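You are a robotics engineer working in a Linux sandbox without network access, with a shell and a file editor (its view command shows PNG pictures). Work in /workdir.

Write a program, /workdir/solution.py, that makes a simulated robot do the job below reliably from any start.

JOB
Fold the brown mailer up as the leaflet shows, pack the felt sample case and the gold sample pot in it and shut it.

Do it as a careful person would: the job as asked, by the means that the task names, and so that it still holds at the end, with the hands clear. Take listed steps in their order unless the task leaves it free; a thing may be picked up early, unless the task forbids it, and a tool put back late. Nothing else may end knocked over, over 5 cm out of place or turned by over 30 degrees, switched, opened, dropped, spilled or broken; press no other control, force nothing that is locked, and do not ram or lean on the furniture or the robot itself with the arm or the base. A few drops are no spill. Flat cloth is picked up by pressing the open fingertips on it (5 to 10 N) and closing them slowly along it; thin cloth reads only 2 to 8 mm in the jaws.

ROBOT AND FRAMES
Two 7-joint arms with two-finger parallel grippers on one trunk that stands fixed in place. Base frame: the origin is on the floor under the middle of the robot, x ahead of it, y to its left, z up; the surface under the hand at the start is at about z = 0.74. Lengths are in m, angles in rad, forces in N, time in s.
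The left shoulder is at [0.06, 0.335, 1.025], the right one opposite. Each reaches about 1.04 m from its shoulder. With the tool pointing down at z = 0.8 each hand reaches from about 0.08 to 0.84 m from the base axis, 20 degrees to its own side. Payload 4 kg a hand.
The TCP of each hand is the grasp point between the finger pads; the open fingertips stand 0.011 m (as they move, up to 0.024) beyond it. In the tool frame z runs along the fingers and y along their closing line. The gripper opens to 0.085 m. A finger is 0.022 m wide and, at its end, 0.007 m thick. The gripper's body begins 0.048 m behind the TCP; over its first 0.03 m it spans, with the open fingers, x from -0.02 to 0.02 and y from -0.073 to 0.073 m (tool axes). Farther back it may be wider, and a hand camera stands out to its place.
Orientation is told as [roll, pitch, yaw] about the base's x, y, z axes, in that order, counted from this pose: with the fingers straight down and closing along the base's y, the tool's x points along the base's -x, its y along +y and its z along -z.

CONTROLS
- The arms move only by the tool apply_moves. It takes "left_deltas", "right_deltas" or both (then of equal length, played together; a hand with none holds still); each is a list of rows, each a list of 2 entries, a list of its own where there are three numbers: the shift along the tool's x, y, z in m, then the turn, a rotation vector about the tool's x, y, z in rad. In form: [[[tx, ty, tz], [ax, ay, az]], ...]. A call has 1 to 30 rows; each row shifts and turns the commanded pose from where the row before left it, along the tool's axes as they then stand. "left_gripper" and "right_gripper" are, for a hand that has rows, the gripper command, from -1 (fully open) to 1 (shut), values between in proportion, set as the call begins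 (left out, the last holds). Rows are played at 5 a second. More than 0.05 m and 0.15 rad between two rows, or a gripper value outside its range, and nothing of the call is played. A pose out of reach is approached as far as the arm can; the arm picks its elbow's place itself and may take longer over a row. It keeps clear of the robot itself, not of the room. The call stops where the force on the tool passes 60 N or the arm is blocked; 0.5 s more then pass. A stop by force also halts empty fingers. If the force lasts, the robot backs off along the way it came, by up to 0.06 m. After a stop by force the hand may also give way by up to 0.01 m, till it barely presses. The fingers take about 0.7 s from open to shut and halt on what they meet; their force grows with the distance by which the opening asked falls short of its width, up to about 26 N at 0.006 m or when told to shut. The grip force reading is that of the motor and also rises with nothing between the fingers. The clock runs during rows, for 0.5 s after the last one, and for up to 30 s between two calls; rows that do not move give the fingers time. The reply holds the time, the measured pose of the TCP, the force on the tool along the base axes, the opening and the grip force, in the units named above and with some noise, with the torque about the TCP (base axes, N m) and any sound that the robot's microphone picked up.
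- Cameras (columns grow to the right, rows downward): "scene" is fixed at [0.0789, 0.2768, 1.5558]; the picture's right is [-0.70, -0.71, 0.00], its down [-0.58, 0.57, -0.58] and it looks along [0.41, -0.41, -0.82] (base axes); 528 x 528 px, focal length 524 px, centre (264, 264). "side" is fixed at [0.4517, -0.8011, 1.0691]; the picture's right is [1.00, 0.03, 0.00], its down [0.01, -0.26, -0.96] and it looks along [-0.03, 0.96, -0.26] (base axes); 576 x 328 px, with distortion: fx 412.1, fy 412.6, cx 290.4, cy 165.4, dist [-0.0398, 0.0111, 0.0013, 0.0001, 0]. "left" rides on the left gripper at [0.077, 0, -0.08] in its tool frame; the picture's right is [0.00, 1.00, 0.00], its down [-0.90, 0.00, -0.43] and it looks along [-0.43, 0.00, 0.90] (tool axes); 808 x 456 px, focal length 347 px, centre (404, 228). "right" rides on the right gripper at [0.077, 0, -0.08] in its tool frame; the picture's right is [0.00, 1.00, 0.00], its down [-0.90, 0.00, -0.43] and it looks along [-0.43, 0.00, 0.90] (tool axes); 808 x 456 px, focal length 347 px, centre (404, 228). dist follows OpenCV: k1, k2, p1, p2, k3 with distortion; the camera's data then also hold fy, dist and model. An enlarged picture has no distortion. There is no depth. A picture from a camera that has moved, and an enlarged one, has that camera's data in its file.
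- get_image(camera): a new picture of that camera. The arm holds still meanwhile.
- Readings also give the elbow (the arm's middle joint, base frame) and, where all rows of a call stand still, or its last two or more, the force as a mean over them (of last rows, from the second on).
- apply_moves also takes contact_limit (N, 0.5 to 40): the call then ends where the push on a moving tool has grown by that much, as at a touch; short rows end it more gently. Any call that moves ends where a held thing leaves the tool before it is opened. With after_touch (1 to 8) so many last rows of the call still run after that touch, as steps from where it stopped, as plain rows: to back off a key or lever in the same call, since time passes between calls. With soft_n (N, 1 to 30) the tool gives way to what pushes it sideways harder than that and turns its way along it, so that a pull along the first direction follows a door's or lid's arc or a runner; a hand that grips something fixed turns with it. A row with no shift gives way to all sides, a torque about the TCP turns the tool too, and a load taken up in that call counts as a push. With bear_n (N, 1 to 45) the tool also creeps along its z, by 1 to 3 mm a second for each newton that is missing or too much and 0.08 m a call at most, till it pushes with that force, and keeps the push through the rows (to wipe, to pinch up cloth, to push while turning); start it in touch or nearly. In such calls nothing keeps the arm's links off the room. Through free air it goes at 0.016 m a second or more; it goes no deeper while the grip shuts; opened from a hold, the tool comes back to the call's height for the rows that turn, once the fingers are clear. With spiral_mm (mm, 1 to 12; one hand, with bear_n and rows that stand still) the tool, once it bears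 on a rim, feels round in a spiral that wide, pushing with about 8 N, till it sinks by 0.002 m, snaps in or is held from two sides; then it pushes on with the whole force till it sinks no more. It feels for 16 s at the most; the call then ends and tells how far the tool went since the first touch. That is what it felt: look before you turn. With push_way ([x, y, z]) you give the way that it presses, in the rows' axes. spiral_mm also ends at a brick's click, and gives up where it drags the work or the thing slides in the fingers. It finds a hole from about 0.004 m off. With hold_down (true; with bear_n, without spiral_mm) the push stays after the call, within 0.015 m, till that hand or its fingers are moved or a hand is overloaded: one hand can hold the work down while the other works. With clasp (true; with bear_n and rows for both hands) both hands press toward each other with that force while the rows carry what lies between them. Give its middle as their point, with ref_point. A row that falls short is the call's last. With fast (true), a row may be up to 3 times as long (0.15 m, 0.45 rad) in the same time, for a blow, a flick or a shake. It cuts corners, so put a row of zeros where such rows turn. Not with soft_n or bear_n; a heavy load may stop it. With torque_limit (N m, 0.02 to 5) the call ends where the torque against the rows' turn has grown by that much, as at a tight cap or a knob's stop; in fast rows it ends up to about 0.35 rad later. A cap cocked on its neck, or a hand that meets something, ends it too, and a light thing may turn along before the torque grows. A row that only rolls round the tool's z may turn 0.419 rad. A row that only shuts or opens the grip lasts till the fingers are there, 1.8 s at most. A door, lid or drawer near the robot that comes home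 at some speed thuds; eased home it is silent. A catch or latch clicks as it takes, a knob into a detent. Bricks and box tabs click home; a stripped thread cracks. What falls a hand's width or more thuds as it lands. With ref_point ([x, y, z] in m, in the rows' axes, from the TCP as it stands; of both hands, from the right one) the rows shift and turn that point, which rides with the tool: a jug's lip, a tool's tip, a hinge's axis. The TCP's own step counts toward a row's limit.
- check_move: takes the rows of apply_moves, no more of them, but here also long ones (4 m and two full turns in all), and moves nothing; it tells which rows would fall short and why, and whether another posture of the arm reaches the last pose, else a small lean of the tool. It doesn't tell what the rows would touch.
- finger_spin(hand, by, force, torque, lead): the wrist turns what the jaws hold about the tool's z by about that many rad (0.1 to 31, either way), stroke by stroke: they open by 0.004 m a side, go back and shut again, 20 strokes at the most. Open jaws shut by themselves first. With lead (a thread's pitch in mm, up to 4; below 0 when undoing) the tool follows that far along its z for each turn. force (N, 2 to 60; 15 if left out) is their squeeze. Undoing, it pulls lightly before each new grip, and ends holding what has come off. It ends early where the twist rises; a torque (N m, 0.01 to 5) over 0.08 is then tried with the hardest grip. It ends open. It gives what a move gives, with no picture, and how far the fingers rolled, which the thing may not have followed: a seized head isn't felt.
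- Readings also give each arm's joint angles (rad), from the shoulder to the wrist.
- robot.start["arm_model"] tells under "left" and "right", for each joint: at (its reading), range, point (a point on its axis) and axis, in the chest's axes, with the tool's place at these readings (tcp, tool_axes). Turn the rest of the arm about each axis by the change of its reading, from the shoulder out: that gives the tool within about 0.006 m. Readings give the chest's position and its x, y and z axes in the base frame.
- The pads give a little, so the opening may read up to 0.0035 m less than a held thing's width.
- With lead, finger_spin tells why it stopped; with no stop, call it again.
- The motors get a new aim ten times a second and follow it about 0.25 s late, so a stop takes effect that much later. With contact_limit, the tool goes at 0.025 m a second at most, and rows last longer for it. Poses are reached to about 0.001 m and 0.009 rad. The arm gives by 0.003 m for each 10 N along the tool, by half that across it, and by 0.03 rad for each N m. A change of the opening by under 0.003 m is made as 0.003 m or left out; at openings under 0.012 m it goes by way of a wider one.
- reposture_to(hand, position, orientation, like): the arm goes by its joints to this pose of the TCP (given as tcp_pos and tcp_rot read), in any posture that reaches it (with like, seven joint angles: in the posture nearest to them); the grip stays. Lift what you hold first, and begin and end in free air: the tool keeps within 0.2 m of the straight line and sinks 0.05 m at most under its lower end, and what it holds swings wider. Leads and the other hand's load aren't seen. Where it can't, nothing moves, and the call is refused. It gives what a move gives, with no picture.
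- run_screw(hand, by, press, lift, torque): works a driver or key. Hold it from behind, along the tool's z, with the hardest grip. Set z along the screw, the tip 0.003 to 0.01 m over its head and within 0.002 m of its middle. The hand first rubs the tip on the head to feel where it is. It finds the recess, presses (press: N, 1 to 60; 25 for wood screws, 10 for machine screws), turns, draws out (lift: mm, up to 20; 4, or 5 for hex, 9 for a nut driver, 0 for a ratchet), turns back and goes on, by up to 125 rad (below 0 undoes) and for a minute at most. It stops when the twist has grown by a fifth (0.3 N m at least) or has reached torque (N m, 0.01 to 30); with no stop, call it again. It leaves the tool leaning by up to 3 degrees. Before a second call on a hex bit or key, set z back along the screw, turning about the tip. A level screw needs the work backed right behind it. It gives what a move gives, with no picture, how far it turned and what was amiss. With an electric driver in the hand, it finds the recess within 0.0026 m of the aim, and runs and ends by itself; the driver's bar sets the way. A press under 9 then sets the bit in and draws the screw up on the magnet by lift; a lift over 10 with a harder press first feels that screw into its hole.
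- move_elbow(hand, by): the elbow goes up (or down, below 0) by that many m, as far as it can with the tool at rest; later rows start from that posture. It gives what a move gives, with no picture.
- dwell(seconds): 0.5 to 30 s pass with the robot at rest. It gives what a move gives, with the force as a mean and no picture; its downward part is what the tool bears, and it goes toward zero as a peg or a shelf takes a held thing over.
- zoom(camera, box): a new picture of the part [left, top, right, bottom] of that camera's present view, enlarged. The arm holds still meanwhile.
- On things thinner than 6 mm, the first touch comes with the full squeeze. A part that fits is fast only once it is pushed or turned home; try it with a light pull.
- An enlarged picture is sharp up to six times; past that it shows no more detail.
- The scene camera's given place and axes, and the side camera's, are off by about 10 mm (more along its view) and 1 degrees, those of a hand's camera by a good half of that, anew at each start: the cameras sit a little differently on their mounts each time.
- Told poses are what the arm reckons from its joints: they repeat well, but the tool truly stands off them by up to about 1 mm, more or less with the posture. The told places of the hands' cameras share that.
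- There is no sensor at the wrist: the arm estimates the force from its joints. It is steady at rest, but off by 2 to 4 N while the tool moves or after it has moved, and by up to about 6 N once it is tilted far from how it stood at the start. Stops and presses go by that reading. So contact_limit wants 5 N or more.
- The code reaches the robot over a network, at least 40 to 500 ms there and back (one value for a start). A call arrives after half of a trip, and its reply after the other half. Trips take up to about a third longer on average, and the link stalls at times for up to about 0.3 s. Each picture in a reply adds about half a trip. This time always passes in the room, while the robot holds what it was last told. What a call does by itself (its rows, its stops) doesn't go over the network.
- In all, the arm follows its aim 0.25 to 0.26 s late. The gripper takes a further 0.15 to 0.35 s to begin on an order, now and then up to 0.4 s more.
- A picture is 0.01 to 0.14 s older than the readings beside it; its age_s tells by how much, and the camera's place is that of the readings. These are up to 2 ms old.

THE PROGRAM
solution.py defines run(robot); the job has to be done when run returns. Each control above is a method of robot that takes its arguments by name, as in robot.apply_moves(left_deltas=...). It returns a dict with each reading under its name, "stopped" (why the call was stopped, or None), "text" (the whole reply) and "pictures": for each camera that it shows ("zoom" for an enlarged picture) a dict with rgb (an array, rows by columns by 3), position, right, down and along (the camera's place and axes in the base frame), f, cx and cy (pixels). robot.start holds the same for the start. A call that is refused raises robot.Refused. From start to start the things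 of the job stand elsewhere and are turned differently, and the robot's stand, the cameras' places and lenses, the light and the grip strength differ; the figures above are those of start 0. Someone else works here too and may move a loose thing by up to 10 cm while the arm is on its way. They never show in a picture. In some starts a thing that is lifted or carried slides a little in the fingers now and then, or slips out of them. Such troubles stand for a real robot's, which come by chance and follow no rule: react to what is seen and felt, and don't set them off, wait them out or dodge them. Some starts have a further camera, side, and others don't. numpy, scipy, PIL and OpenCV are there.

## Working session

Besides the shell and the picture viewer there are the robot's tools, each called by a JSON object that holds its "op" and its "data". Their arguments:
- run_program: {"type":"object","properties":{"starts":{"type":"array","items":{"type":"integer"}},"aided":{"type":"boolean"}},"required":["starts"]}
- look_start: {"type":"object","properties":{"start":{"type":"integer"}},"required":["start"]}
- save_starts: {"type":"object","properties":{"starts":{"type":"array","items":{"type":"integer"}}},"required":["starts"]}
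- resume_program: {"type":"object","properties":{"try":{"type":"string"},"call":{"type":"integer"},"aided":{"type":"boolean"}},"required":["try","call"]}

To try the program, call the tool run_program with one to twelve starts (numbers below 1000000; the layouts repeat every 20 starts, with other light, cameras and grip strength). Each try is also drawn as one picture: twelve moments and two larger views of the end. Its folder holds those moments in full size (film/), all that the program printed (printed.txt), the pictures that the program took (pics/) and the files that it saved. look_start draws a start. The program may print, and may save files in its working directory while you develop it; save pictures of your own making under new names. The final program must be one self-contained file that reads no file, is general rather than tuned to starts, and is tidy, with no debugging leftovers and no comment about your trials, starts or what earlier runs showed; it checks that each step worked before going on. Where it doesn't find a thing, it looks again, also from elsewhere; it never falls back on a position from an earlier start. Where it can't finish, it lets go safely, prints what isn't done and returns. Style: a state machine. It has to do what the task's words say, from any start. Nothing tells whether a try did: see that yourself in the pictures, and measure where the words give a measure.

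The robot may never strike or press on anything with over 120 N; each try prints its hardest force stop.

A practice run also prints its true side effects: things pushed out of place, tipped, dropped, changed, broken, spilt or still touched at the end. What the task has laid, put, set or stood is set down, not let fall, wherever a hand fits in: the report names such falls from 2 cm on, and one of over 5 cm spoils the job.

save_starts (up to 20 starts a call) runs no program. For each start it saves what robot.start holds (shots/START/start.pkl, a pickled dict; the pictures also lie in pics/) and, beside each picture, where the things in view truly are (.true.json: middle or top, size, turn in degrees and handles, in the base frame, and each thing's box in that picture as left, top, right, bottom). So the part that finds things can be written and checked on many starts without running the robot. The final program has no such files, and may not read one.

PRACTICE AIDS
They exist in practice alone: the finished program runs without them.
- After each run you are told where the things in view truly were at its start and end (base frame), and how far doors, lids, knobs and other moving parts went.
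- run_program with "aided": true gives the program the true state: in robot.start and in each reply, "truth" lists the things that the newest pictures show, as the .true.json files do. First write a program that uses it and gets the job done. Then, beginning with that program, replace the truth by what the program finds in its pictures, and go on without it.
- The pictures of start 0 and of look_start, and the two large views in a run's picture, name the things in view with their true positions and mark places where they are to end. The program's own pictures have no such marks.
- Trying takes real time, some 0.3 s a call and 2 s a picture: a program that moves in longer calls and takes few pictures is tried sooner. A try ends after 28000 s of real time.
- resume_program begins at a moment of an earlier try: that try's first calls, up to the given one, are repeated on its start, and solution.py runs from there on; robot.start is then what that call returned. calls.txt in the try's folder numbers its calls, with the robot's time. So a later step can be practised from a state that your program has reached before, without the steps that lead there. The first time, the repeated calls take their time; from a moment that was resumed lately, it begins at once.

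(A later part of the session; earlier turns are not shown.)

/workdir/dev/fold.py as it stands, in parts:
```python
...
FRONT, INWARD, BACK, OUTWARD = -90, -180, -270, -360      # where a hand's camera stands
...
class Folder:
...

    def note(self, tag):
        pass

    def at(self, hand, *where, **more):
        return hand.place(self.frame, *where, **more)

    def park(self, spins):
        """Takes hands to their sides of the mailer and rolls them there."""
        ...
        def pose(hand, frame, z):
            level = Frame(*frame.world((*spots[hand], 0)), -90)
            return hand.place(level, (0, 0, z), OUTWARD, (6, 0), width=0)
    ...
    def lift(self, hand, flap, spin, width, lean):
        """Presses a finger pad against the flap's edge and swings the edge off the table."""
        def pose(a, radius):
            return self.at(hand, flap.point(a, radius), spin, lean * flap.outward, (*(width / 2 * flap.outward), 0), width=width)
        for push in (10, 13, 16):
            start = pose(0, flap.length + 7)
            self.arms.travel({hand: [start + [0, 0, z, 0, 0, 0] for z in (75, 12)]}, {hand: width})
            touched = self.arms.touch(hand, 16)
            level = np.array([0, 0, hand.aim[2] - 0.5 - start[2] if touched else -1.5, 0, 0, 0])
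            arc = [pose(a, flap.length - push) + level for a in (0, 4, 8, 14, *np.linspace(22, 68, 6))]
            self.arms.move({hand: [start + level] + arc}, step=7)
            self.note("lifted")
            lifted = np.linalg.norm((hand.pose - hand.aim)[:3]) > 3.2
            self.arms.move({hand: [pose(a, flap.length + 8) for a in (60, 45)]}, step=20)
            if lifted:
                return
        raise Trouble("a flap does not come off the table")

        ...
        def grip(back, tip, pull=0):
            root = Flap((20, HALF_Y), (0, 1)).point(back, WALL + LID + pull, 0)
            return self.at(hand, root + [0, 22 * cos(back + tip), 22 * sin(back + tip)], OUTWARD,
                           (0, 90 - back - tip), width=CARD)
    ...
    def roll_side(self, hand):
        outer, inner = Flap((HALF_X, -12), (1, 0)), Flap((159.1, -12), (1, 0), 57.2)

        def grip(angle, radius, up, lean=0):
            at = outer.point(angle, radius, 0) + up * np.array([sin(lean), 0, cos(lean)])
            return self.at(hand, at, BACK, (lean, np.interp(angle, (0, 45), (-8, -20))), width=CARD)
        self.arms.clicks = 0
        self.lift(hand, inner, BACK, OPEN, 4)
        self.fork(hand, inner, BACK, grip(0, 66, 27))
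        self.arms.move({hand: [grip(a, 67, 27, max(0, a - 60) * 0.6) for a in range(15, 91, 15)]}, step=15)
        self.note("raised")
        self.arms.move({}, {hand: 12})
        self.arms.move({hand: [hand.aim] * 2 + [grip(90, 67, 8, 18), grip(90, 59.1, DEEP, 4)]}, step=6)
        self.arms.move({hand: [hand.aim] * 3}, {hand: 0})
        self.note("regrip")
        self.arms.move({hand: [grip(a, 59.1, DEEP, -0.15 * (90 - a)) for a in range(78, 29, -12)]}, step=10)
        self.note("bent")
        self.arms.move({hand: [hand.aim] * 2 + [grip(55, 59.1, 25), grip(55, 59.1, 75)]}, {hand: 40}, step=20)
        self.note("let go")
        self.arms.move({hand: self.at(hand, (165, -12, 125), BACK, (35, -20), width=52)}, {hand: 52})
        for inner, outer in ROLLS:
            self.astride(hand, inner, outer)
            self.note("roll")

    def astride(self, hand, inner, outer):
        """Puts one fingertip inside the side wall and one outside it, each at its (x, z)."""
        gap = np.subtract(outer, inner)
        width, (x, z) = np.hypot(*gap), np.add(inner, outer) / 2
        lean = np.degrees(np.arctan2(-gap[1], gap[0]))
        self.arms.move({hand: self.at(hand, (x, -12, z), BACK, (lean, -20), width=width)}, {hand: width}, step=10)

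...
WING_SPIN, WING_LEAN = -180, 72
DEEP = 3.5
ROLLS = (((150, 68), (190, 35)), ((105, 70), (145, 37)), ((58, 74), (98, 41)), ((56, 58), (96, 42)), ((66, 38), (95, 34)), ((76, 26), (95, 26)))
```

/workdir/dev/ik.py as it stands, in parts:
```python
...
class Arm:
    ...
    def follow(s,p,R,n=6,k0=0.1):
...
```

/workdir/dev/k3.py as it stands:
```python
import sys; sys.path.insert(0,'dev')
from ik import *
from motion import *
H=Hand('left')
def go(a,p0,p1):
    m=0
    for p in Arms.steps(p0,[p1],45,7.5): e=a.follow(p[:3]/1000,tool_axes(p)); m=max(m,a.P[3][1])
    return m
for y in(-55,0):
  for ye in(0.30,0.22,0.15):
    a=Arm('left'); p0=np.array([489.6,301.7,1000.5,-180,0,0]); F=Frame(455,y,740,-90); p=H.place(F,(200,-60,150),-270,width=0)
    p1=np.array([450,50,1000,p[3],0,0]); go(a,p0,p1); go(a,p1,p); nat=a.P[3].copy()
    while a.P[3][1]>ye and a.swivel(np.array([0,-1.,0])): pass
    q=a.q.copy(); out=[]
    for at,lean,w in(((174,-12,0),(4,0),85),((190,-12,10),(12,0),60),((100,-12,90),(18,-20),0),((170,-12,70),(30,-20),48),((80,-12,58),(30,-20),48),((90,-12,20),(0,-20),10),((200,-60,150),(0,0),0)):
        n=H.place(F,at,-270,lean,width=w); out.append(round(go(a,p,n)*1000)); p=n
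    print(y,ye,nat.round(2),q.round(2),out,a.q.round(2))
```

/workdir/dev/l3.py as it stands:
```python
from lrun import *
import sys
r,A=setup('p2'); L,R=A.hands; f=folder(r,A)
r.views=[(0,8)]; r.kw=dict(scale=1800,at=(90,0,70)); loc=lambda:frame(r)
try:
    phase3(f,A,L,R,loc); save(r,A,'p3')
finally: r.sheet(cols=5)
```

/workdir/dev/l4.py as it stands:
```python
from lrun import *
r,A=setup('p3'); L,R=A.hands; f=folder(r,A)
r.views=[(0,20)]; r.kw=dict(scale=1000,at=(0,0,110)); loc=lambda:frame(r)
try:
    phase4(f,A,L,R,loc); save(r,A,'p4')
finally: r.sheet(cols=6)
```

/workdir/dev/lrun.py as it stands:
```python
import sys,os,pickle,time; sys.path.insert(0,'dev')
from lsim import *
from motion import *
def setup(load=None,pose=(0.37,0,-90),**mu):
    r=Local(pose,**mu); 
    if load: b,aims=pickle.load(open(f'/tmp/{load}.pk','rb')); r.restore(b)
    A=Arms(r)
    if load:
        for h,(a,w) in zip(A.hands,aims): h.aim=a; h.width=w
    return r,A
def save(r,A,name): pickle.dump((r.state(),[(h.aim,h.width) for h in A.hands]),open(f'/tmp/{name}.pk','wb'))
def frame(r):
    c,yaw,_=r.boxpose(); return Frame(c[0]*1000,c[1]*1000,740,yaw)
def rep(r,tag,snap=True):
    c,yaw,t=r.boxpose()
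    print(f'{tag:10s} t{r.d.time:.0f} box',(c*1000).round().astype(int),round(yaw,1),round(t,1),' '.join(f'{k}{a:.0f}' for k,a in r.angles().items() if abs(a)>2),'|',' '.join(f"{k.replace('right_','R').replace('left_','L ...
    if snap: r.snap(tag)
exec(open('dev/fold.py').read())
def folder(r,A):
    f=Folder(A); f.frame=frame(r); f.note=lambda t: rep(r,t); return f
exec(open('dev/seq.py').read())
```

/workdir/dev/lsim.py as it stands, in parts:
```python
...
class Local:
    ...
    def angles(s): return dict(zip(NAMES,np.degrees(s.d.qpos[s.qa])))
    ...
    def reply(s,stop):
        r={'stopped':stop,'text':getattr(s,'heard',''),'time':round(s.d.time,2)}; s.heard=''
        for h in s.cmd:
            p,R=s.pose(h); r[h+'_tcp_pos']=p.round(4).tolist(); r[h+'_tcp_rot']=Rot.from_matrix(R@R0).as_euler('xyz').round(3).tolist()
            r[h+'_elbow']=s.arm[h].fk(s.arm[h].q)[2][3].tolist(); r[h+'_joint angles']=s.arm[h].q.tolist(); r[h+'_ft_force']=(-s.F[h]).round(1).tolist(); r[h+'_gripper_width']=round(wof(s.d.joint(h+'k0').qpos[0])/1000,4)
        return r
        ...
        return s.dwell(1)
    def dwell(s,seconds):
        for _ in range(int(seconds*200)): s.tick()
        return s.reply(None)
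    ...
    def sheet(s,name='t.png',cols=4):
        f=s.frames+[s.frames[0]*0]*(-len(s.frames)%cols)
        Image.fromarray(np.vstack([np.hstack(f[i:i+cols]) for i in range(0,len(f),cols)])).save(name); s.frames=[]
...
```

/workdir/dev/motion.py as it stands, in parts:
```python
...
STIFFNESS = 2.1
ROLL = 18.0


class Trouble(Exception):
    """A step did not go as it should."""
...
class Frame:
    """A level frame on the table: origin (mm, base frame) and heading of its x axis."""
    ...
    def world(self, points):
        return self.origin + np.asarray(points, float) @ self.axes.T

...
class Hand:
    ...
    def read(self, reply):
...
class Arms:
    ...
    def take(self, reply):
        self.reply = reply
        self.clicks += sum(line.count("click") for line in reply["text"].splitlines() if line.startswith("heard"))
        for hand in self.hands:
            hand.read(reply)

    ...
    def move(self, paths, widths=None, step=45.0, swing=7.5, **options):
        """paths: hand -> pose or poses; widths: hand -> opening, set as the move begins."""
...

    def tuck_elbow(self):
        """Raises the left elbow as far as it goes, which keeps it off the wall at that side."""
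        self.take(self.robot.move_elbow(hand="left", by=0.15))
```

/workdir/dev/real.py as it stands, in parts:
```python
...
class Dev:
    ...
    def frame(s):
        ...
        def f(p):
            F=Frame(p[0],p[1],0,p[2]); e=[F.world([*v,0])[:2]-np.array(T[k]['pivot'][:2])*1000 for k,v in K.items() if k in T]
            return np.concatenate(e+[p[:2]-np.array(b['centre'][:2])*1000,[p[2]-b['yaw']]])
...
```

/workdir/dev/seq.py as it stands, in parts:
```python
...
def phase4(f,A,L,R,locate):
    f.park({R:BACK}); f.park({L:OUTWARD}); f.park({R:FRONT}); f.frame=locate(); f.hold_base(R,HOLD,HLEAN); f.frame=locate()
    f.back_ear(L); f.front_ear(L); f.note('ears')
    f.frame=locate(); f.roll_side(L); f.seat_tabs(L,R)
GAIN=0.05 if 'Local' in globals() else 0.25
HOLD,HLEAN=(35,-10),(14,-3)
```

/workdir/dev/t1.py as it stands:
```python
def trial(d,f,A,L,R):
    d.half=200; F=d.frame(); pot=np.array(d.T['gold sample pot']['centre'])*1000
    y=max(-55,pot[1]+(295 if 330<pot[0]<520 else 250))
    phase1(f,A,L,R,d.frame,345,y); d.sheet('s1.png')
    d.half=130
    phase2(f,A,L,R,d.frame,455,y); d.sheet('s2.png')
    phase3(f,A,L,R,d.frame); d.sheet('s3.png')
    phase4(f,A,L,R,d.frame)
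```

```bash
cd /workdir; python3 - <<'E'
s=open('dev/k3.py').read()
s=s.replace("((100,-12,90),(18,-20),0),((170,-12,70),(30,-20),48),((80,-12,58),(30,-20),48),((90,-12,20),(0,-20),10)","((100,-12,90),(18,-8),0),((155,-12,78),(26,0),48),((80,-12,58),(30,-6),48),((90,-12,20),(0,-20),10)").replace("(0.30,0.22,0.15)","(0.5,0.25,0.2,0.15)")
open('dev/k3.py','w').write(s)
E
python3 dev/k3.py
```

```text
-55 0.5 [0.19 0.28 1.42] [ 0.43  0.34 -0.09  1.91  0.04  0.89 -0.54] [263, 304, 297, 384, 371, 299, 229] [ 0.81  0.35  0.4   1.93 -0.17  0.9  -0.32]
-55 0.25 [0.19 0.28 1.42] [ 0.65  0.34  0.19  1.92 -0.08  0.89 -0.41] [233, 273, 269, 345, 340, 284, 199] [ 1.    0.38  0.67  1.93 -0.29  0.93 -0.19]
-55 0.2 [0.19 0.28 1.42] [ 1.01  0.38  0.68  1.93 -0.3   0.93 -0.18] [176, 207, 206, 264, 259, 230, 159] [ 1.19  0.45  0.95  1.94 -0.44  0.98 -0.03]
-55 0.15 [0.19 0.28 1.42] [ 1.22  0.47  1.01  1.94 -0.47  0.99  0.  ] [129, 151, 160, 203, 194, 166, 133] [ 1.27  0.51  1.1   1.94 -0.53  1.02  0.07]
0 0.5 [0.18 0.3  1.43] [ 0.32  0.29 -0.06  1.98  0.02  0.87 -0.39] [287, 340, 334, 416, 409, 347, 244] [ 0.76  0.31  0.5   2.   -0.19  0.88 -0.16]
0 0.25 [0.18 0.3  1.43] [ 0.73  0.3   0.45  2.   -0.17  0.88 -0.18] [230, 278, 274, 333, 340, 306, 186] [ 1.09  0.39  0.96  2.01 -0.4   0.94  0.08]
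0 0.2 [0.18 0.3  1.43] [ 1.03  0.37  0.88  2.01 -0.36  0.92  0.03] [177, 212, 215, 259, 253, 228, 160] [ 1.18  0.45  1.11  2.01 -0.49  0.98  0.18]
0 0.15 [0.18 0.3  1.43] [ 1.21  0.48  1.17  2.01 -0.52  1.    0.22] [130, 158, 168, 205, 196, 168, 140] [ 1.23  0.5   1.21  2.01 -0.55  1.02  0.25]
```

```bash
cd /workdir; python3 - <<'E'
s=open('dev/motion.py').read()
a=s.index("    def tuck_elbow")
s=s[:a]+'''    def tuck_elbow(self):
        """Swings the left elbow inward, which keeps it off the room's wall at that side."""
        self.take(self.robot.reposture_to(hand="left", position=self.reply["left_tcp_pos"],
                                          orientation=self.reply["left_tcp_rot"], like=ELBOW_IN))
        self.left.aim = self.left.pose.copy()
'''
s=s.replace("ROLL = 18.0\n","ROLL = 18.0\nELBOW_IN = [0.8, 0.35, 0.4, 1.93, -0.17, 0.9, -0.32]\n")
open('dev/motion.py','w').write(s)
s=open('dev/lsim.py').read()
s=s.replace("    def dwell(s,seconds):","""    def reposture_to(s,hand,position,orientation,like):
        A=s.arm[hand]; A.q=np.array(like,float); A.follow(*s.cmd[hand],n=30,k0=0)
        return s.dwell(1)
    def dwell(s,seconds):""")
open('dev/lsim.py','w').write(s)
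s=open('dev/fold.py').read()
s=s.replace("(lean, np.interp(angle, (0, 45), (-8, -20)))","(lean, np.interp(angle, (0, 45), (-4, -10)))")
s=s.replace("self.at(hand, (165, -12, 125), BACK, (35, -20), width=52)}, {hand: 52})","self.at(hand, (175, -12, 125), BACK, (20, 0), width=48)}, {hand: 48})")
s=s.replace("BACK, (lean, -20), width=width)}, {hand: width}, step=10)","BACK, (lean, min(0, -20 + 0.4 * lean + 0.2 * max(x - 90, 0))), width=width)}, {hand: width}, step=10)")
a=s.index("ROLLS = ")
s=s[:a]+"ROLLS = (((150, 84), (193, 62)), ((112, 83), (154, 60)), ((78, 73), (120, 49)), ((58, 66), (99, 42)), ((57, 56), (96, 42)), ((66, 38), (95, 34)), ((76, 26), (95, 26)))\n"
open('dev/fold.py','w').write(s)
s=open('dev/seq.py').read()
s=s.replace("HOLD,HLEAN=(35,-10),(14,-3)","HOLD,HLEAN=(25,-10),(12,-3)")
s=s.replace("f.park({L:OUTWARD}); f.park({R:FRONT}); f.frame","f.park({L:BACK}); A.tuck_elbow(); f.park({L:OUTWARD}); f.park({R:FRONT}); f.frame")
open('dev/seq.py','w').write(s)
E
(python3 dev/l2.py 455 >/dev/null; python3 dev/l3.py | cut -c1-220 | tail -n +4 | head -12; python3 dev/l4.py | cut -c1-250 | head -18) | sed 's/ box / /; s/tuck1. //; s/lfe-4. lbe-4. //; s/rfe89 rbe89 rout89 rtop9. rin.. //'; cat dev/motion.py dev/fold.py dev/seq.py dev/real.py dev/t1.py > solution.py
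```

```text
regrip     t158 [453 -55 741] -91.4 0.0 front83 back83 rfe83 rbe83 rout57 rtop10 rin59 | Lpad0:base=36 Rpad0:rin=51 Rpad1:rin=24 
bent       t160 [453 -53 741] -91.4 0.0 front83 back84 rfe72 rbe72 rout10 rtop9 rin81 | Lpad0:base=38 Rpad0:rin=41 Rpad1:rin=20 
let go     t162 [453 -53 741] -91.2 0.0 front83 back83 rfe78 rbe78 rout41 rin40 | Lpad0:base=38 Rpad0:rin=16 Rpad1:rin=10 Rpad1:rtop=2 Rpad1:rout=2 Rknuckle0:rin=1 
roll       t165 [454 -52 741] -90.8 0.0 front83 back83 rfe77 rbe76 rout37 rin38 | Lpad0:base=38 Rpad1:rin=3 
roll       t167 [454 -52 741] -90.6 0.0 front83 back83 rfe78 rbe78 rout41 rin38 | Lpad0:base=38 
roll       t168 [454 -52 741] -90.5 0.0 front83 back83 rfe83 rbe83 rout58 rin39 | Lpad0:base=37 Rpad0:rin=1 Rpad0:rtop=1 
roll       t169 [454 -52 741] -90.4 0.0 front83 back83 rfe87 rbe87 rout75 rtop-5 rin25 | Lpad0:base=37 Rpad0:rtop=2 Rpad0:rout=8 Rknuckle1:rin=6 
roll       t170 [454 -51 741] -90.4 0.0 front83 back83 rfe87 rbe87 rout76 rtop-6 rin36 | Lpad0:base=33 Rpad0:rout=17 Rpalm:rin=7 Rknuckle1:rin=20 
roll       t171 [454 -51 741] -90.4 0.1 front83 back83 rfe87 rbe87 rout77 rin34 | Lpad0:base=34 Rpad0:rout=10 Rpalm:rin=39 Rknuckle1:rin=50 Rpad0:rtop=32 Rpad0:rin=4 
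roll       t172 [454 -51 741] -90.3 0.1 front83 back83 rfe86 rbe85 rout68 rtop3 rin51 | Lpad0:base=32 Rpad0:rtop=34 Rpalm:rin=45 Rpad0:rin=9 Rknuckle1:rin=34 
nudge      t173 [454 -50 741] -90.4 0.1 front83 back83 rfe83 rbe83 rout57 rtop8 rin67 | Lpad0:base=32 Rpad0:rtop=33 Rpalm:rin=36 Rpad0:rin=18 Rknuckle1:rin=20 Rpad1:rfe=3 
nudge      t174 [453 -50 741] -90.4 0.1 front84 back83 rfe82 rbe82 rout52 rtop10 rin73 | Lpad0:base=32 Rpad1:rfe=3 Rpad0:rtop=27 Rpalm:rin=21 Rpad0:rin=17 Rknuckle1:rin=12 
ear        t221 [459 -56 741] -91.4 0.0 front85 back88 rfe90 rbe90 rout90 rtop90 rin90 lfe-44 lbe133 | Rcoup1:rtop=3 Rpad1:base=32 Lback1:lbe=2 Lcoup1:lwing=0 Lpad1:lbe=2 Lpad0:lbe=2 
ear        t230 [459 -56 741] -91.4 0.0 front81 back86 rfe90 rbe90 rout90 rtop90 rin90 lfe138 lbe70 | Rpad1:base=32 Lpad0:lbe=1 Lfoll1:lfe=1 Lpad1:lfe=1 Lknuckle0:lfe=3 Lpad0:lfe=2 Lback0:lfe=2 Lfoll0:lfe=3 
ears       t231 [459 -56 741] -91.4 0.0 front81 back86 rfe90 rbe90 rout90 rtop90 rin90 lfe73 lbe70 | Rpad1:base=32 Lknuckle0:lfe=2 Lfoll0:lfe=2 Lback0:lfe=1 
lifted     t238 [459 -57 741] -91.4 0.0 front82 back86 rfe90 rbe90 rout90 rtop90 rin90 lfe74 lbe70 lin61 | Rpad1:base=34 Lpad1:table=5 Lpad1:lin=9 Lpad0:lfe=0 
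pinched    t243 [459 -57 741] -91.4 0.0 front82 back86 rfe90 rbe90 rout90 rtop90 rin90 lfe74 lbe70 lout3 ltop9 lin78 | Rpad1:base=32 Lpad1:lin=10 Lpad0:lin=23 
raised     t246 [459 -56 741] -91.3 0.1 front81 back81 rfe90 rbe90 rout90 rtop90 rin90 lfe89 lbe89 lout87 ltop-7 lin-8 | Rpad1:base=37 Lpad0:lin=31 Lpad1:lin=27 
regrip     t250 [459 -57 741] -91.2 0.0 front81 back81 rfe90 rbe90 rout90 rtop90 rin90 lfe89 lbe89 lout88 | Rpad1:base=41 Lpad0:lin=24 Lpad1:lin=16 Lknuckle0:lin=2 Lpad1:ltop=11 Lpad0:ltop=11 
bent       t252 [459 -57 741] -91.2 0.0 front82 back81 rfe90 rbe90 rout90 rtop90 rin90 lfe74 lbe71 lout30 ltop45 lin25 | Rpad1:base=38 Lpad0:ltop=27 Lpad1:ltop=15 Lpad0:lin=8 Lpad1:lin=17 
let go     t254 [459 -57 741] -91.1 0.0 front82 back81 rfe90 rbe90 rout90 rtop90 rin90 lfe76 lbe75 lout39 ltop19 lin34 | Rpad1:base=39 Lpad0:ltop=26 Lpad1:ltop=10 Lpad0:lin=1 Lpad1:lin=17 Lpad0:lout=1 Lknuckle1:lin=0 
roll       t257 [459 -57 741] -91.1 0.0 front82 back81 rfe90 rbe90 rout90 rtop90 rin90 lfe76 lbe76 lout40 ltop19 lin33 | Rpad1:base=39 
roll       t259 [459 -57 741] -91.1 0.0 front81 back81 rfe90 rbe90 rout90 rtop90 rin90 lfe81 lbe81 lout54 ltop27 lin46 | Rpad1:base=38 Lback0:lin=0 Lpad0:lin=1 
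roll       t260 [459 -57 741] -91.0 0.0 front81 back81 rfe90 rbe90 rout90 rtop90 rin90 lfe86 lbe86 lout73 ltop36 lin58 | Rpad1:base=37 Lpad0:lin=2 
roll       t261 [459 -57 741] -91.0 0.0 front82 back81 rfe90 rbe90 rout90 rtop90 rin90 lfe89 lbe89 lout89 ltop36 lin58 | Rpad1:base=32 Lpad0:lin=2 
roll       t262 [459 -57 741] -91.0 0.0 front82 back81 rfe90 rbe90 rout90 rtop90 rin90 lfe90 lbe90 lout90 ltop43 lin68 | Rpad1:base=41 Lpad0:lin=2 
roll       t263 [459 -57 741] -91.0 0.0 front82 back81 rfe90 rbe90 rout90 rtop90 rin90 lfe89 lbe89 lout86 ltop60 lin86 | Rpad1:base=38 Lpad0:lin=4 Lpad1:lout=8 
roll       t264 [459 -57 741] -90.9 0.0 front82 back81 rfe90 rbe90 rout90 rtop90 rin90 lfe89 lbe89 lout89 ltop59 lin107 | Rpad1:base=37 Lpad1:lout=7 Lpad0:lin=4 
nudge      t265 [460 -57 741] -90.8 0.0 front82 back82 rfe90 rbe90 rout90 rtop90 rin90 lfe90 lbe90 lout90 ltop58 lin122 | Rpad1:base=37 Lpad1:lout=2 Lpad0:lin=3 
nudge      t266 [460 -56 741] -90.7 0.0 front82 back82 rfe90 rbe90 rout90 rtop90 rin90 lfe90 lbe90 lout90 ltop57 lin123 | Rpad1:base=37 Lpad0:lin=3 Traceback (most recent call last):
  File "/workdir/dev/l3.py", line 6, in <module>
    phase3(f,A,L,R,loc); save(r,A,'p3')
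    ~~~~~~^^^^^^^^^^^^^
  File "<string>", line 25, in phase3
  File "<string>", line 224, in seat_tabs
  File "/workdir/dev/motion.py", line 209, in travel
    self.move(paths, widths, **options)
    ~~~~~~~~~^^^^^^^^^^^^^^^^^^^^^^^^^^
  File "/workdir/dev/motion.py", line 178, in move
    raise Trouble(stop)
motion.Trouble: force passed its limit
```

```bash
cd /workdir; python3 - <<'E'
s=open('dev/fold.py').read()
a=s.index("        self.arms.move({}, {hand: 12})"); b=s.index("        for inner, outer in ROLLS")
s=s[:a]+'''        if self.precrease(hand):
            def inward(pose, by):
                return pose - [*(hand.side * by * self.frame.axes[:, 0]), 0, 0, 0]
            self.arms.move({hand: inward(hand.aim, 9)}, {hand: 8}, step=4)
            self.arms.move({hand: [inward(grip(90, 67, 8, 18), 6), inward(grip(90, 59.1, DEEP, 6), 3.5)]}, step=6)
            self.arms.move({hand: [grip(90, 59.1, DEEP, 4)] * 4}, {hand: 0})
            self.note("regrip")
            self.arms.move({hand: [grip(a, 59.1, DEEP, -0.15 * (90 - a)) for a in range(78, 17, -12)]}, step=10)
            self.note("bent")
            self.arms.move({hand: [hand.aim] * 2 + [grip(50, 59.1, 25), grip(55, 59.1, 75)]}, {hand: 40}, step=20)
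        else:
            self.arms.move({hand: [grip(70, 67, 27, 6)]}, step=15)
            self.arms.move({hand: [hand.aim] * 2 + [grip(60, 67, 70)]}, {hand: 48}, step=20)
        self.note("let go")
        self.arms.move({hand: self.at(hand, (190, -12, 125), BACK, (18, 0), width=48)}, {hand: 48})
'''+s[b:]
s=s.replace("ROLLS = (((150, 84), (193, 62)), ","ROLLS = (((172, 84), (216, 66)), ")
s=s.replace("    def note(self, tag):","    def precrease(self, hand):\n        return True\n\n    def note(self, tag):")
open('dev/fold.py','w').write(s)
s=open('dev/t1.py').read()
s=s.replace("    y=max","    even=F.origin[1]<0; f.precrease=lambda h:(h.side>0)==even; print('precrease right',even)\n    y=max")
open('dev/t1.py','w').write(s)
E
cat > dev/l5.py <<'E'
from lrun import *
import sys
for pre,dx,dz in((1,0,0),(1,2,1),(1,-2,-1),(0,0,0)):
    r,A=setup('p2'); L,R=A.hands; f=folder(r,A); f.precrease=lambda h:pre
    F=frame(r); f.frame=Frame(*F.world((dx,0,dz)),F.yaw); out=[]
    f.note=lambda t: out.append(f"{t}:"+'/'.join(f'{r.angles()[k]:.0f}' for k in('rout','rtop','rin')))
    try: f.roll_side(R)
    except Trouble as e: print(e)
    print(*out[2:],max(v for k,v in r.log.items() if k[0]=='r'))
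E
python3 dev/l5.py;  cat dev/motion.py dev/fold.py dev/seq.py dev/real.py dev/t1.py > solution.py; python3 -c "
import json,glob
for s in (14,17): print([ (t['centre'],t['yaw']) for f in glob.glob(f'shots/{s}/pics/*scene.true.json') for t in json.load(open(f))['things'] if t['name']=='brown mailer'])"
```

```text
raised:88/-7/-8 regrip:88/-2/1 bent:19/60/24 let go:42/28/33 roll:43/27/32 roll:51/35/42 roll:62/47/56 roll:80/46/55 roll:84/52/62 roll:86/70/75 roll:88/78/90 31.171879523558864
raised:87/-7/-7 regrip:87/-2/1 bent:19/28/54 let go:42/11/34 roll:42/10/33 roll:58/17/47 roll:72/25/66 roll:86/27/69 roll:86/28/85 roll:87/26/119 roll:90/30/136 33.668589395697076
a flap does not come off the table
lifted:59/-8/-69 11.373639049452438
raised:88/-7/-8 let go:41/0/33 roll:41/0/33 roll:66/4/48 roll:81/11/73 roll:90/10/84 roll:89/10/103 roll:88/9/134 roll:90/26/138 32.202767539013934
[([0.466, -0.018, 0.741], -97.0)]
[([0.455, -0.051, 0.741], -60.0)]
```

```bash
cd /workdir; python3 - <<'E'
s=open('dev/fold.py').read()
s=s.replace("arc = [pose(a, flap.length - push) + level for a in (0, 4, 8, 14, *np.linspace(22, 68, 6))]","arc = [pose(a, flap.length - push * min(1, 0.5 + a / 16)) + level for a in (0, 2, 5, 8, 14, *np.linspace(22, 68, 6))]")
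s=s.replace("DEEP = 3.5","DEEP = 2.5")
open('dev/fold.py','w').write(s)
s=open('dev/t1.py').read()
s=s.replace("even=F.origin[1]<0","even=F.origin[1]>-35")
open('dev/t1.py','w').write(s)
E
python3 dev/l5.py;  cat dev/motion.py dev/fold.py dev/seq.py dev/real.py dev/t1.py > solution.py
```

```text
raised:88/-7/-8 regrip:88/-2/0 bent:19/71/11 let go:42/34/32 roll:43/34/32 roll:48/41/39 roll:60/52/51 roll:80/52/49 roll:85/58/55 roll:86/77/68 roll:88/90/78 31.02565435100725
raised:87/-7/-7 regrip:87/-2/1 bent:18/55/30 let go:42/25/33 roll:42/25/33 roll:51/32/43 roll:62/43/58 roll:79/43/58 roll:83/49/65 roll:85/62/83 roll:89/62/107 30.335001718062525
a flap does not come off the table
lifted:60/-8/-69 9.835478474881679
raised:88/-7/-8 let go:41/0/33 roll:41/0/33 roll:66/4/48 roll:82/11/73 roll:90/10/84 roll:89/10/103 roll:88/9/134 roll:90/25/139 40.27904662579851
```

```bash
cd /workdir; cat > dev/l6.py <<'E'
from lrun import *
r,A=setup('p2'); L,R=A.hands; f=folder(r,A)
r.views=[(0,0)]; r.kw=dict(scale=3000,at=(170,0,30),size=(420,240))
F=frame(r); f.frame=Frame(*F.world((-2,0,-1)),F.yaw)
t=A.touch
def touch(*a,**k):
    v=t(*a,**k); r.every=0.25; print(v,R.pose,R.aim); return v
A.touch=touch
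def note(t): rep(r,t); raise Trouble()
f.note=note
try: f.roll_side(R)
except Trouble: pass
r.sheet(cols=4)
E
python3 dev/l6.py
```

```text
True [ 4.36600000e+02 -2.35500000e+02  7.54100000e+02 -3.61351759e+02
 -8.51529471e-02 -3.60862957e+00] [ 4.36600000e+02 -2.35500000e+02  7.54100000e+02 -3.61351759e+02
 -8.51529471e-02 -3.60862957e+00]
lifted     t146 box [453 -53 741] -91.2 0.0 front83 back83 tuck15 rfe92 rbe84 rout61 rtop-9 rin-64 lfe-45 lbe-44 | Lpad0:base=38 Rpad0:table=5 Rpad0:rin=8 Rback1:rfe=0 Rpad1:rfe=1 
```

View /workdir/t.png

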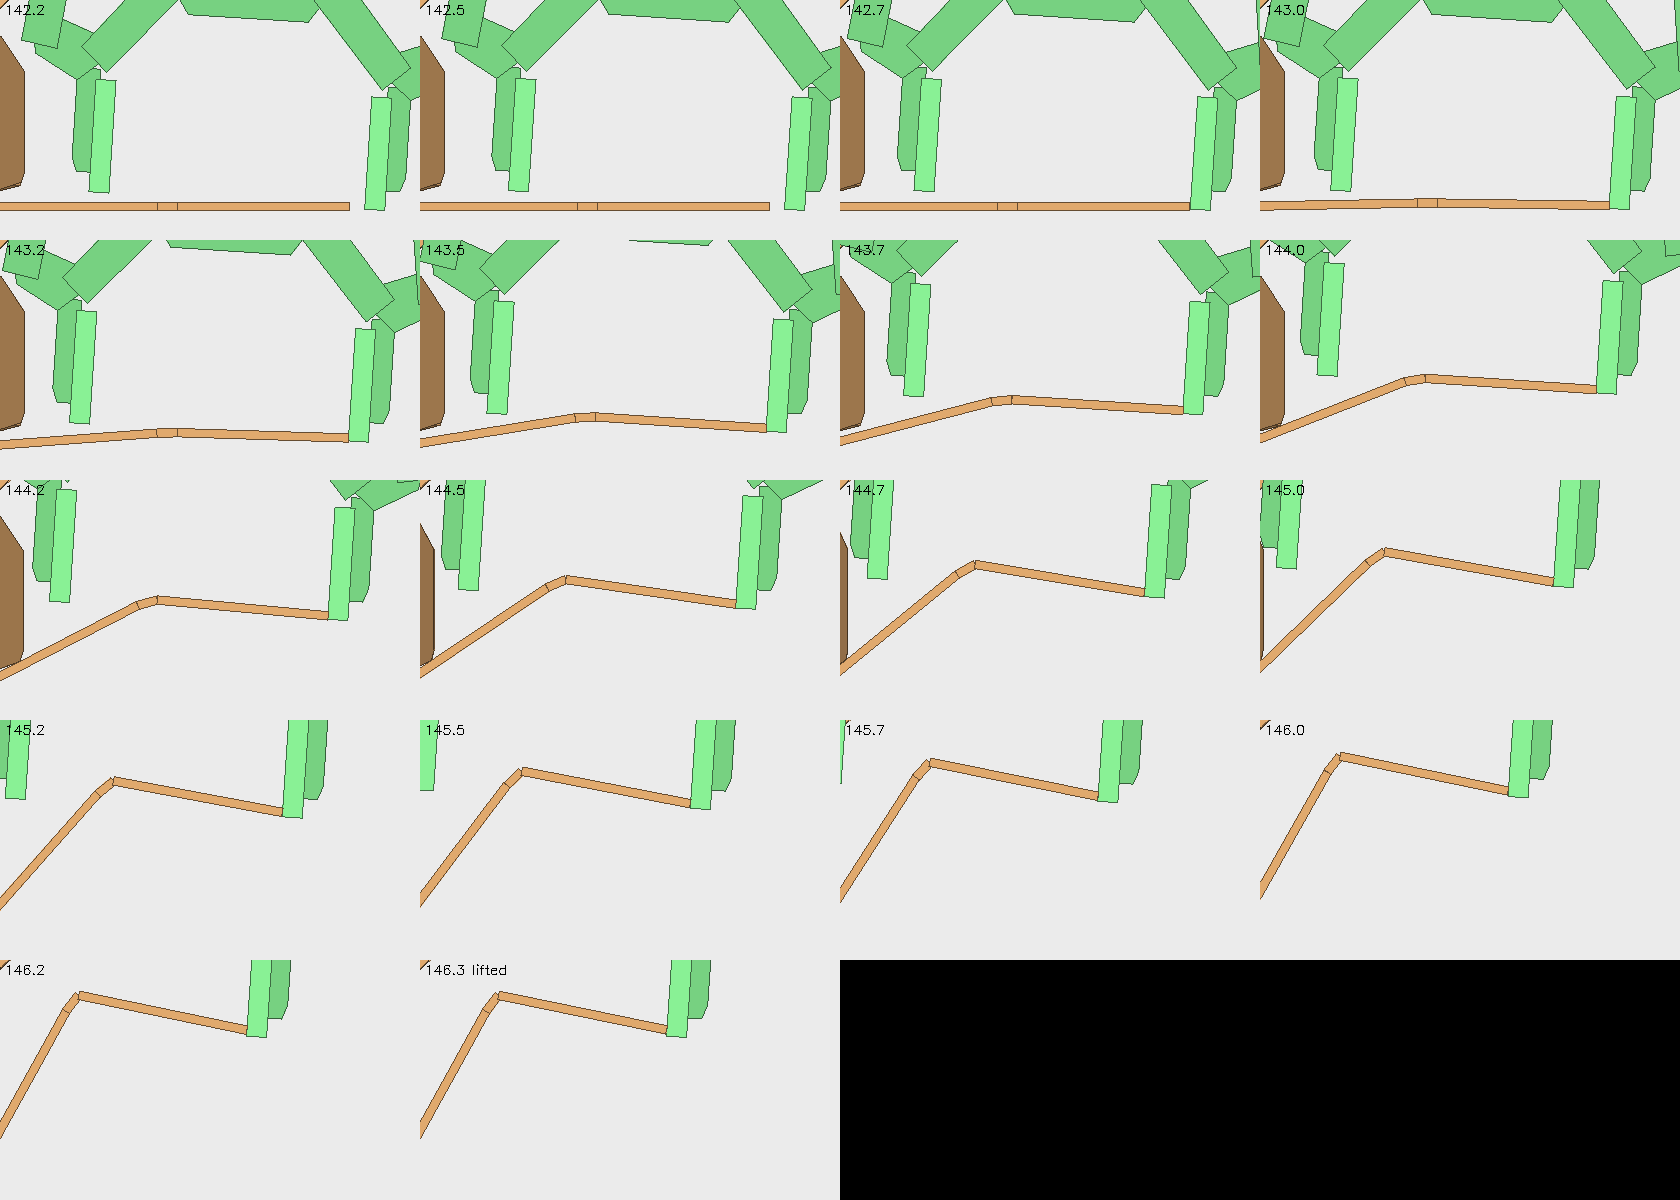

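```bash
cd /workdir; sed -i 's/for push in (10, 13, 16):/for push in (9.5, 12, 14.5):/' dev/fold.py; cat dev/motion.py dev/fold.py dev/seq.py dev/real.py dev/t1.py > solution.py; python3 -c "import ast;ast.parse(open('solution.py').read())"
```

```text
(no output)
```

{"op": "run_program", "data": {"starts": [14,17], "aided": true}}

```text
start 14: the program ran to its end; ended at 346 s after 245 calls; force stops 1, the hardest at 60 N; side effects: assay box is still touched; assay box left side is still touched; assay box left inner is still touched; picture: runs/032_start14/film.png
truly, at the start (base frame, m): brown mailer middle [0.466, -0.018, 0.741], turned -97.0 degrees; felt sample case middle [0.491, 0.345, 0.748], turned 49.0 degrees; brown mailer inside top [0.47, -0.018, 0.743], turned -97.0 degrees; gold sample pot middle [0.426, -0.306, 0.748], turned 153.0 degrees; brown mailer left inner wall middle [0.488, 0.169, 0.741], turned to 0.0 degrees (shut 90.0, open 0.0); brown mailer left wall top middle [0.484, 0.137, 0.741], turned to 0.0 degrees (shut 90.0, open 0.0); brown mailer left outer wall middle [0.481, 0.105, 0.741], turned to -0.0 degrees (shut 90.0, open 0.0); brown mailer left back ear middle [0.564, 0.087, 0.741], turned to 0.0 degrees (shut 90.0, open 0.0); brown mailer left front ear middle [0.396, 0.106, 0.741], turned to -0.0 degrees (shut 90.0, open 0.0); brown mailer left lid wing middle [0.649, 0.066, 0.741], turned to 0.0 degrees (shut 90.0, open 0.0); brown mailer right inner wall middle [0.445, -0.205, 0.741], turned to 0.0 degrees (shut 90.0, open 0.0); brown mailer right wall top middle [0.448, -0.172, 0.741], turned to 0.0 degrees (shut 90.0, open 0.0); brown mailer back wall middle [0.552, -0.028, 0.741], turned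 to -0.0 degrees (shut 90.0, open 0.0); brown mailer right outer wall middle [0.452, -0.14, 0.741], turned to -0.0 degrees (shut 90.0, open 0.0); brown mailer right back ear middle [0.537, -0.141, 0.741], turned to 0.0 degrees (shut 90.0, open 0.0); brown mailer front wall middle [0.381, -0.008, 0.741], turned to 0.0 degrees (shut 90.0, open 0.0)
truly, at the end (base frame, m): brown mailer middle [0.47, -0.016, 0.742], turned -96.0 degrees; felt sample case middle [0.491, 0.345, 0.748], turned 49.0 degrees; brown mailer inside top [0.473, -0.016, 0.743], turned -96.0 degrees; gold sample pot middle [0.426, -0.306, 0.748], turned 153.0 degrees; brown mailer left inner wall middle [0.48, 0.084, 0.83], turned to -83.2 degrees (shut 90.0, open 0.0); brown mailer left wall top middle [0.48, 0.085, 0.8], turned to 90.2 degrees (shut 90.0, open 0.0); brown mailer left outer wall middle [0.479, 0.083, 0.771], turned to 79.0 degrees (shut 90.0, open 0.0); brown mailer front wall middle [0.412, -0.01, 0.771], turned to 87.9 degrees (shut 90.0, open 0.0); brown mailer left front ear middle [0.446, 0.078, 0.771], turned to 88.3 degrees (shut 90.0, open 0.0); brown mailer left back ear middle [0.511, 0.071, 0.771], turned to 88.3 degrees (shut 90.0, open 0.0); brown mailer right inner wall middle [0.461, -0.102, 0.773], turned to 98.4 degrees (shut 90.0, open 0.0); brown mailer right front ear middle [0.428, -0.102, 0.771], turned to 89.5 degrees (shut 90.0, open 0.0); brown mailer right outer wall middle [0.46, -0.109, 0.771], turned to 89.6 degrees (shut 90.0, open 0.0); brown mailer right wall top middle [0.46, -0.105, 0.801], turned to 80.8 degrees (shut 90.0, open 0.0); brown mailer left lid wing middle [0.54, 0.081, 0.856], turned to 1.1 degrees (shut 90.0, open 0.0); brown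 mailer back wall middle [0.527, -0.021, 0.771], turned to 87.7 degrees (shut 90.0, open 0.0)
truly, parts that move: brown mailer left inner wall turns from 90 (shut) to 0 (open) degrees: 0 at the start, -119.6 to 72.9 on the way, -83.2 at the end; brown mailer left wall top turns from 90 (shut) to 0 (open) degrees: 0 at the start, -3.4 to 100.8 on the way, 90.2 at the end; brown mailer left outer wall turns from 90 (shut) to 0 (open) degrees: -0 at the start, -2 to 90.6 on the way, 79 at the end; brown mailer left back ear turns from 90 (shut) to 0 (open) degrees: 0 at the start, -76.5 to 132.8 on the way, 88.3 at the end; brown mailer left front ear turns from 90 (shut) to 0 (open) degrees: -0 at the start, -78.9 to 150.2 on the way, 88.3 at the end; brown mailer left lid wing turns from 90 (shut) to 0 (open) degrees: 0 at the start, 0 to 1.2 on the way, 1.1 at the end; brown mailer right inner wall turns from 90 (shut) to 0 (open) degrees: 0 at the start, -11.5 to 112.2 on the way, 98.4 at the end; brown mailer right wall top turns from 90 (shut) to 0 (open) degrees: 0 at the start, -3.3 to 80.8 on the way, 80.8 at the end
fe90 rin98 rout90 rtop81 L[0,1,0]w0e[0,-1,0] R[-4,-3,32]w0e[1,1,-2] E119
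frame [469.5 -16.3 -97.3]
lifted    #218 t315 [0.47, -0.016, 0.741] -97.0 0 back88 front88 lbe67 lfe76 lin60 rbe90 rfe90 rin98 rout90 rtop81 L[-2,13,16]w86e[2,8,6] R[-3,-3,32]w0e[0,0,0] E81
pinched   #223 t321 [0.47, -0.016, 0.741] -97.0 0 back88 front88 lbe67 lfe76 lin73 lout5 ltop12 rbe90 rfe90 rin98 rout90 rtop81 L[3,-1,1]w3e[1,-1,-1] R[-4,-3,32]w0e[0,0,0] E129
raised    #225 t324 [0.469, -0.015, 0.743] -97.0 1 back87 front87 lfe89 lin-11 lout85 ltop-3 rbe90 rfe90 rin98 rout90 rtop81 L[2,2,-11]w3e[0,3,-4] R[-6,-4,34]w0e[0,1,1] E135
let go    #228 t330 [0.469, -0.014, 0.741] -97.0 0 back87 front88 lfe82 lin12 rbe90 rfe90 rin98 rout90 rtop81 L[0,1,0]w48e[-1,0,-1] R[-4,-2,31]w0e[0,2,0] E93
roll      #231 t334 [0.469, -0.014, 0.741] -97.0 0 back87 front88 lin12 lout38 rbe90 rfe90 rin98 rout90 rtop81 L[1,1,1]w48e[0,1,0] R[-4,-2,31]w0e[0,2,0] E175
roll      #233 t336 [0.469, -0.014, 0.741] -97.0 0 back88 front88 lfe83 lin14 lout43 rbe90 rfe90 rin98 rout90 rtop81 L[-2,2,0]w48e[0,1,-1] R[-4,-1,30]w0e[0,2,0] E169
roll      #235 t338 [0.469, -0.014, 0.741] -97.0 0 back88 front88 lbe86 lfe86 lin11 lout62 rbe90 rfe90 rin98 rout90 rtop81 L[1,7,4]w48e[2,3,1] R[-3,-2,31]w0e[0,2,0] E162
roll      #237 t339 [0.469, -0.014, 0.741] -97.0 0 back88 front88 lbe90 lfe91 lin-37 lout90 ltop3 rbe90 rfe90 rin98 rout90 rtop81 L[1,12,19]w48e[4,7,9] R[-3,-2,30]w0e[0,2,0] E154
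roll      #239 t341 [0.469, -0.014, 0.741] -97.0 0 back88 front88 lbe90 lfe91 lin-28 lout90 ltop7 rbe90 rfe90 rin98 rout90 rtop81 L[11,10,25]w42e[10,7,14] R[-3,-2,30]w0e[0,2,0] E127
roll      #241 t342 [0.469, -0.014, 0.742] -96.0 0 back88 front88 lbe90 lfe91 lin-80 lout90 ltop57 rbe90 rfe90 rin98 rout90 rtop81 L[18,11,45]w29e[15,12,23] R[-4,-2,31]w0e[0,2,0] E89
roll      #243 t344 [0.468, -0.014, 0.742] -95.0 0 back88 front88 lbe90 lfe90 lin-120 lout91 ltop101 rbe90 rfe90 rin98 rout90 rtop81 L[21,7,50]w20e[15,10,25] R[-5,-1,33]w0e[0,2,0] E52
  # 244 stopped in row 5 (left hand): the force on the tool passed its limit at 60 N (the readings are from after the stop); the commanded pose is now the measured one
TROUBLE stopped in row 5 (left hand): the force on the tool passed its limit at 60 N (the readings are from after the stop); the commanded pose is now the measured one
trouble   #245 t346 [0.47, -0.016, 0.742] -96.0 0 back88 front88 lbe88 lfe88 lin-83 lout79 ltop90 rfe90 rin98 rout90 rtop81 L[3,2,10]w17e[0,0,0] R[-1,-2,3]w0e[0,0,0] E28

start 17: the program ran to its end; ended at 215 s after 159 calls; force stops 1, the hardest at 60 N; side effects: assay box is still touched; assay box right side is still touched; assay box right inner is still touched; picture: runs/032_start17/film.png
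truly, at the start (base frame, m): brown mailer middle [0.455, -0.051, 0.741], turned -60.0 degrees; felt sample case middle [0.433, 0.269, 0.748], turned -105.0 degrees; brown mailer inside top [0.459, -0.049, 0.743], turned -60.0 degrees; gold sample pot middle [0.542, -0.315, 0.748], turned 82.0 degrees; brown mailer right inner wall middle [0.55, -0.214, 0.741], turned to 0.0 degrees (shut 90.0, open 0.0); brown mailer right front ear middle [0.44, -0.193, 0.741], turned to -0.0 degrees (shut 90.0, open 0.0); brown mailer right wall top middle [0.533, -0.186, 0.741], turned to 0.0 degrees (shut 90.0, open 0.0); brown mailer right outer wall middle [0.517, -0.157, 0.741], turned to -0.0 degrees (shut 90.0, open 0.0); brown mailer right back ear middle [0.586, -0.108, 0.741], turned to 0.0 degrees (shut 90.0, open 0.0); brown mailer front wall middle [0.381, -0.094, 0.741], turned to 0.0 degrees (shut 90.0, open 0.0); brown mailer left back ear middle [0.471, 0.091, 0.741], turned to 0.0 degrees (shut 90.0, open 0.0); brown mailer left wall top middle [0.377, 0.084, 0.741], turned to 0.0 degrees (shut 90.0, open 0.0); brown mailer left outer wall middle [0.394, 0.056, 0.741], turned to -0.0 degrees (shut 90.0, open 0.0); brown mailer left inner wall middle [0.361, 0.112, 0.741], turned to 0.0 degrees (shut 90.0, open 0.0); brown mailer left lid wing middle [0.552, 0.125, 0.741], turned to 0.0 degrees (shut 90.0, open 0.0); brown mailer back wall middle [0.53, -0.008, 0.741], turned to -0.0 degrees (shut 90.0, open 0.0)
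truly, at the end (base frame, m): brown mailer middle [0.455, -0.061, 0.742], turned -90.0 degrees; felt sample case middle [0.433, 0.269, 0.748], turned -105.0 degrees; brown mailer inside top [0.459, -0.061, 0.743], turned -90.0 degrees; gold sample pot middle [0.542, -0.315, 0.748], turned 82.0 degrees; brown mailer right inner wall middle [0.455, -0.147, 0.827], turned to -113.8 degrees (shut 90.0, open 0.0); brown mailer right wall top middle [0.455, -0.146, 0.799], turned to 100.7 degrees (shut 90.0, open 0.0); brown mailer right outer wall middle [0.455, -0.152, 0.771], turned to 94.8 degrees (shut 90.0, open 0.0); brown mailer right front ear middle [0.412, -0.135, 0.773], turned to 129.3 degrees (shut 90.0, open 0.0); brown mailer front wall middle [0.393, -0.061, 0.77], turned to 80.2 degrees (shut 90.0, open 0.0); brown mailer right back ear middle [0.498, -0.137, 0.774], turned to 122.8 degrees (shut 90.0, open 0.0); brown mailer back wall middle [0.518, -0.061, 0.77], turned to 75.8 degrees (shut 90.0, open 0.0); brown mailer left outer wall middle [0.454, 0.062, 0.742], turned to 0.7 degrees (shut 90.0, open 0.0); brown mailer right lid wing middle [0.539, -0.164, 0.853], turned to 1.2 degrees (shut 90.0, open 0.0); brown mailer left front ear middle [0.379, 0.049, 0.767], turned to -36.3 degrees (shut 90.0, open 0.0); brown mailer left back ear middle [0.528, 0.052, 0.766], turned to -23.9 degrees (shut 90.0, open 0.0); brown mailer left wall top middle [0.454, 0.095, 0.742], turned to -0.1 degrees (shut 90.0, open 0.0)
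truly, parts that move: brown mailer right inner wall turns from 90 (shut) to 0 (open) degrees: 0 at the start, -140 to 67.6 on the way, -113.8 at the end; brown mailer right front ear turns from 90 (shut) to 0 (open) degrees: -0 at the start, -78.9 to 160.4 on the way, 129.3 at the end; brown mailer right wall top turns from 90 (shut) to 0 (open) degrees: 0 at the start, -3.3 to 114.8 on the way, 100.7 at the end; brown mailer right outer wall turns from 90 (shut) to 0 (open) degrees: -0 at the start, -0.1 to 98.9 on the way, 94.8 at the end; brown mailer right back ear turns from 90 (shut) to 0 (open) degrees: 0 at the start, -59.8 to 144 on the way, 122.8 at the end; brown mailer front wall turns from 90 (shut) to 0 (open) degrees: 0 at the start, -0.1 to 161.4 on the way, 80.2 at the end; brown mailer left back ear turns from 90 (shut) to 0 (open) degrees: 0 at the start, -59.8 to 0.2 on the way, -23.9 at the end; brown mailer left wall top turns from 90 (shut) to 0 (open) degrees: 0 at the start, -0.5 to 0.5 on the way, -0.1 at the end
0 0 back83 front81 lbe-32 lfe-38 rbe65 rfe139 L[-4,6,32]w0e[1,-1,-1] R[4,-3,1]w0e[0,0,0] E326
ears      #126 t180 [0.454, -0.058, 0.741] -89.0 0 back83 front81 lbe-32 lfe-38 rbe65 rfe70 L[-4,6,31]w0e[1,-1,-1] R[2,-2,0]w0e[0,0,1] E326
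frame [454.4 -57.8 -89. ]
lifted    #132 t189 [0.454, -0.058, 0.741] -89.0 0 back83 front81 lbe-32 lfe-38 rbe65 rfe70 rin62 L[-3,6,31]w0e[0,0,0] R[0,-14,16]w86e[1,-7,7] E326
pinched   #137 t194 [0.455, -0.058, 0.741] -89.0 0 back83 front81 lbe-32 lfe-38 rbe65 rfe70 rin68 rout9 rtop13 L[-3,6,31]w0e[0,0,0] R[0,-2,0]w3e[0,1,0] E326
raised    #139 t197 [0.455, -0.062, 0.747] -90.0 3 back84 front85 lbe-28 lfe-37 lout4 rbe89 rfe89 rin-13 rout85 rtop-3 L[-1,0,33]w0e[1,-4,4] R[3,-4,-11]w4e[0,-2,0] E326
let go    #142 t200 [0.455, -0.061, 0.741] -89.0 0 back83 front84 lbe-28 lfe-37 rbe76 rfe78 rin9 L[-1,1,32]w0e[1,-3,0] R[2,-1,-1]w48e[0,0,0] E326
roll      #145 t203 [0.455, -0.061, 0.741] -89.0 0 back83 front84 lbe-28 lfe-37 rfe78 rin9 rout38 L[-1,2,32]w0e[1,-3,0] R[2,0,3]w48e[1,0,0] E325
roll      #147 t205 [0.455, -0.061, 0.741] -89.0 0 back81 front83 lbe-28 lfe-37 rbe77 rfe79 rin11 rout45 L[-1,1,31]w0e[1,-3,0] R[2,-3,1]w48e[0,-1,0] E325
roll      #149 t207 [0.455, -0.061, 0.741] -89.0 0 back78 front81 lbe-28 lfe-37 rbe82 rfe83 rin8 rout64 L[-1,1,31]w0e[1,-3,0] R[2,-7,6]w48e[1,-2,3] E325
roll      #151 t208 [0.455, -0.061, 0.741] -89.0 0 back78 front80 lbe-28 lfe-37 rbe124 rfe136 rin-43 rout96 L[-1,1,31]w0e[1,-3,0] R[3,-12,19]w48e[3,-5,6] E325
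roll      #153 t210 [0.455, -0.061, 0.741] -89.0 0 back78 front80 lbe-28 lfe-37 rbe144 rfe155 rin-45 rout99 rtop8 L[-1,1,32]w0e[1,-3,0] R[10,-13,23]w42e[8,-5,10] E325
roll      #155 t211 [0.455, -0.061, 0.742] -90.0 0 back77 front80 lbe-27 lfe-38 rbe142 rfe157 rin-120 rout99 rtop90 L[-1,1,31]w0e[1,-3,0] R[17,-10,25]w29e[13,-2,15] E325
roll      #157 t213 [0.455, -0.061, 0.742] -90.0 0 back76 front80 lbe-26 lfe-39 rbe140 rfe160 rin-140 rout99 rtop115 L[-2,2,32]w0e[1,-3,0] R[19,-12,41]w23e[15,-2,23] E325
  # 158 stopped in row 5 (right hand): the force on the tool passed its limit at 60 N (the readings are from after the stop); the commanded pose is now the measured one
TROUBLE stopped in row 5 (right hand): the force on the tool passed its limit at 60 N (the readings are from after the stop); the commanded pose is now the measured one
trouble   #159 t215 [0.455, -0.061, 0.742] -90.0 0 back76 front80 lbe-24 lfe-36 rbe123 rfe129 rin-114 rout95 rtop101 L[0,1,4]w0e[0,0,0] R[1,-5,10]w17e[0,0,0] E325
```

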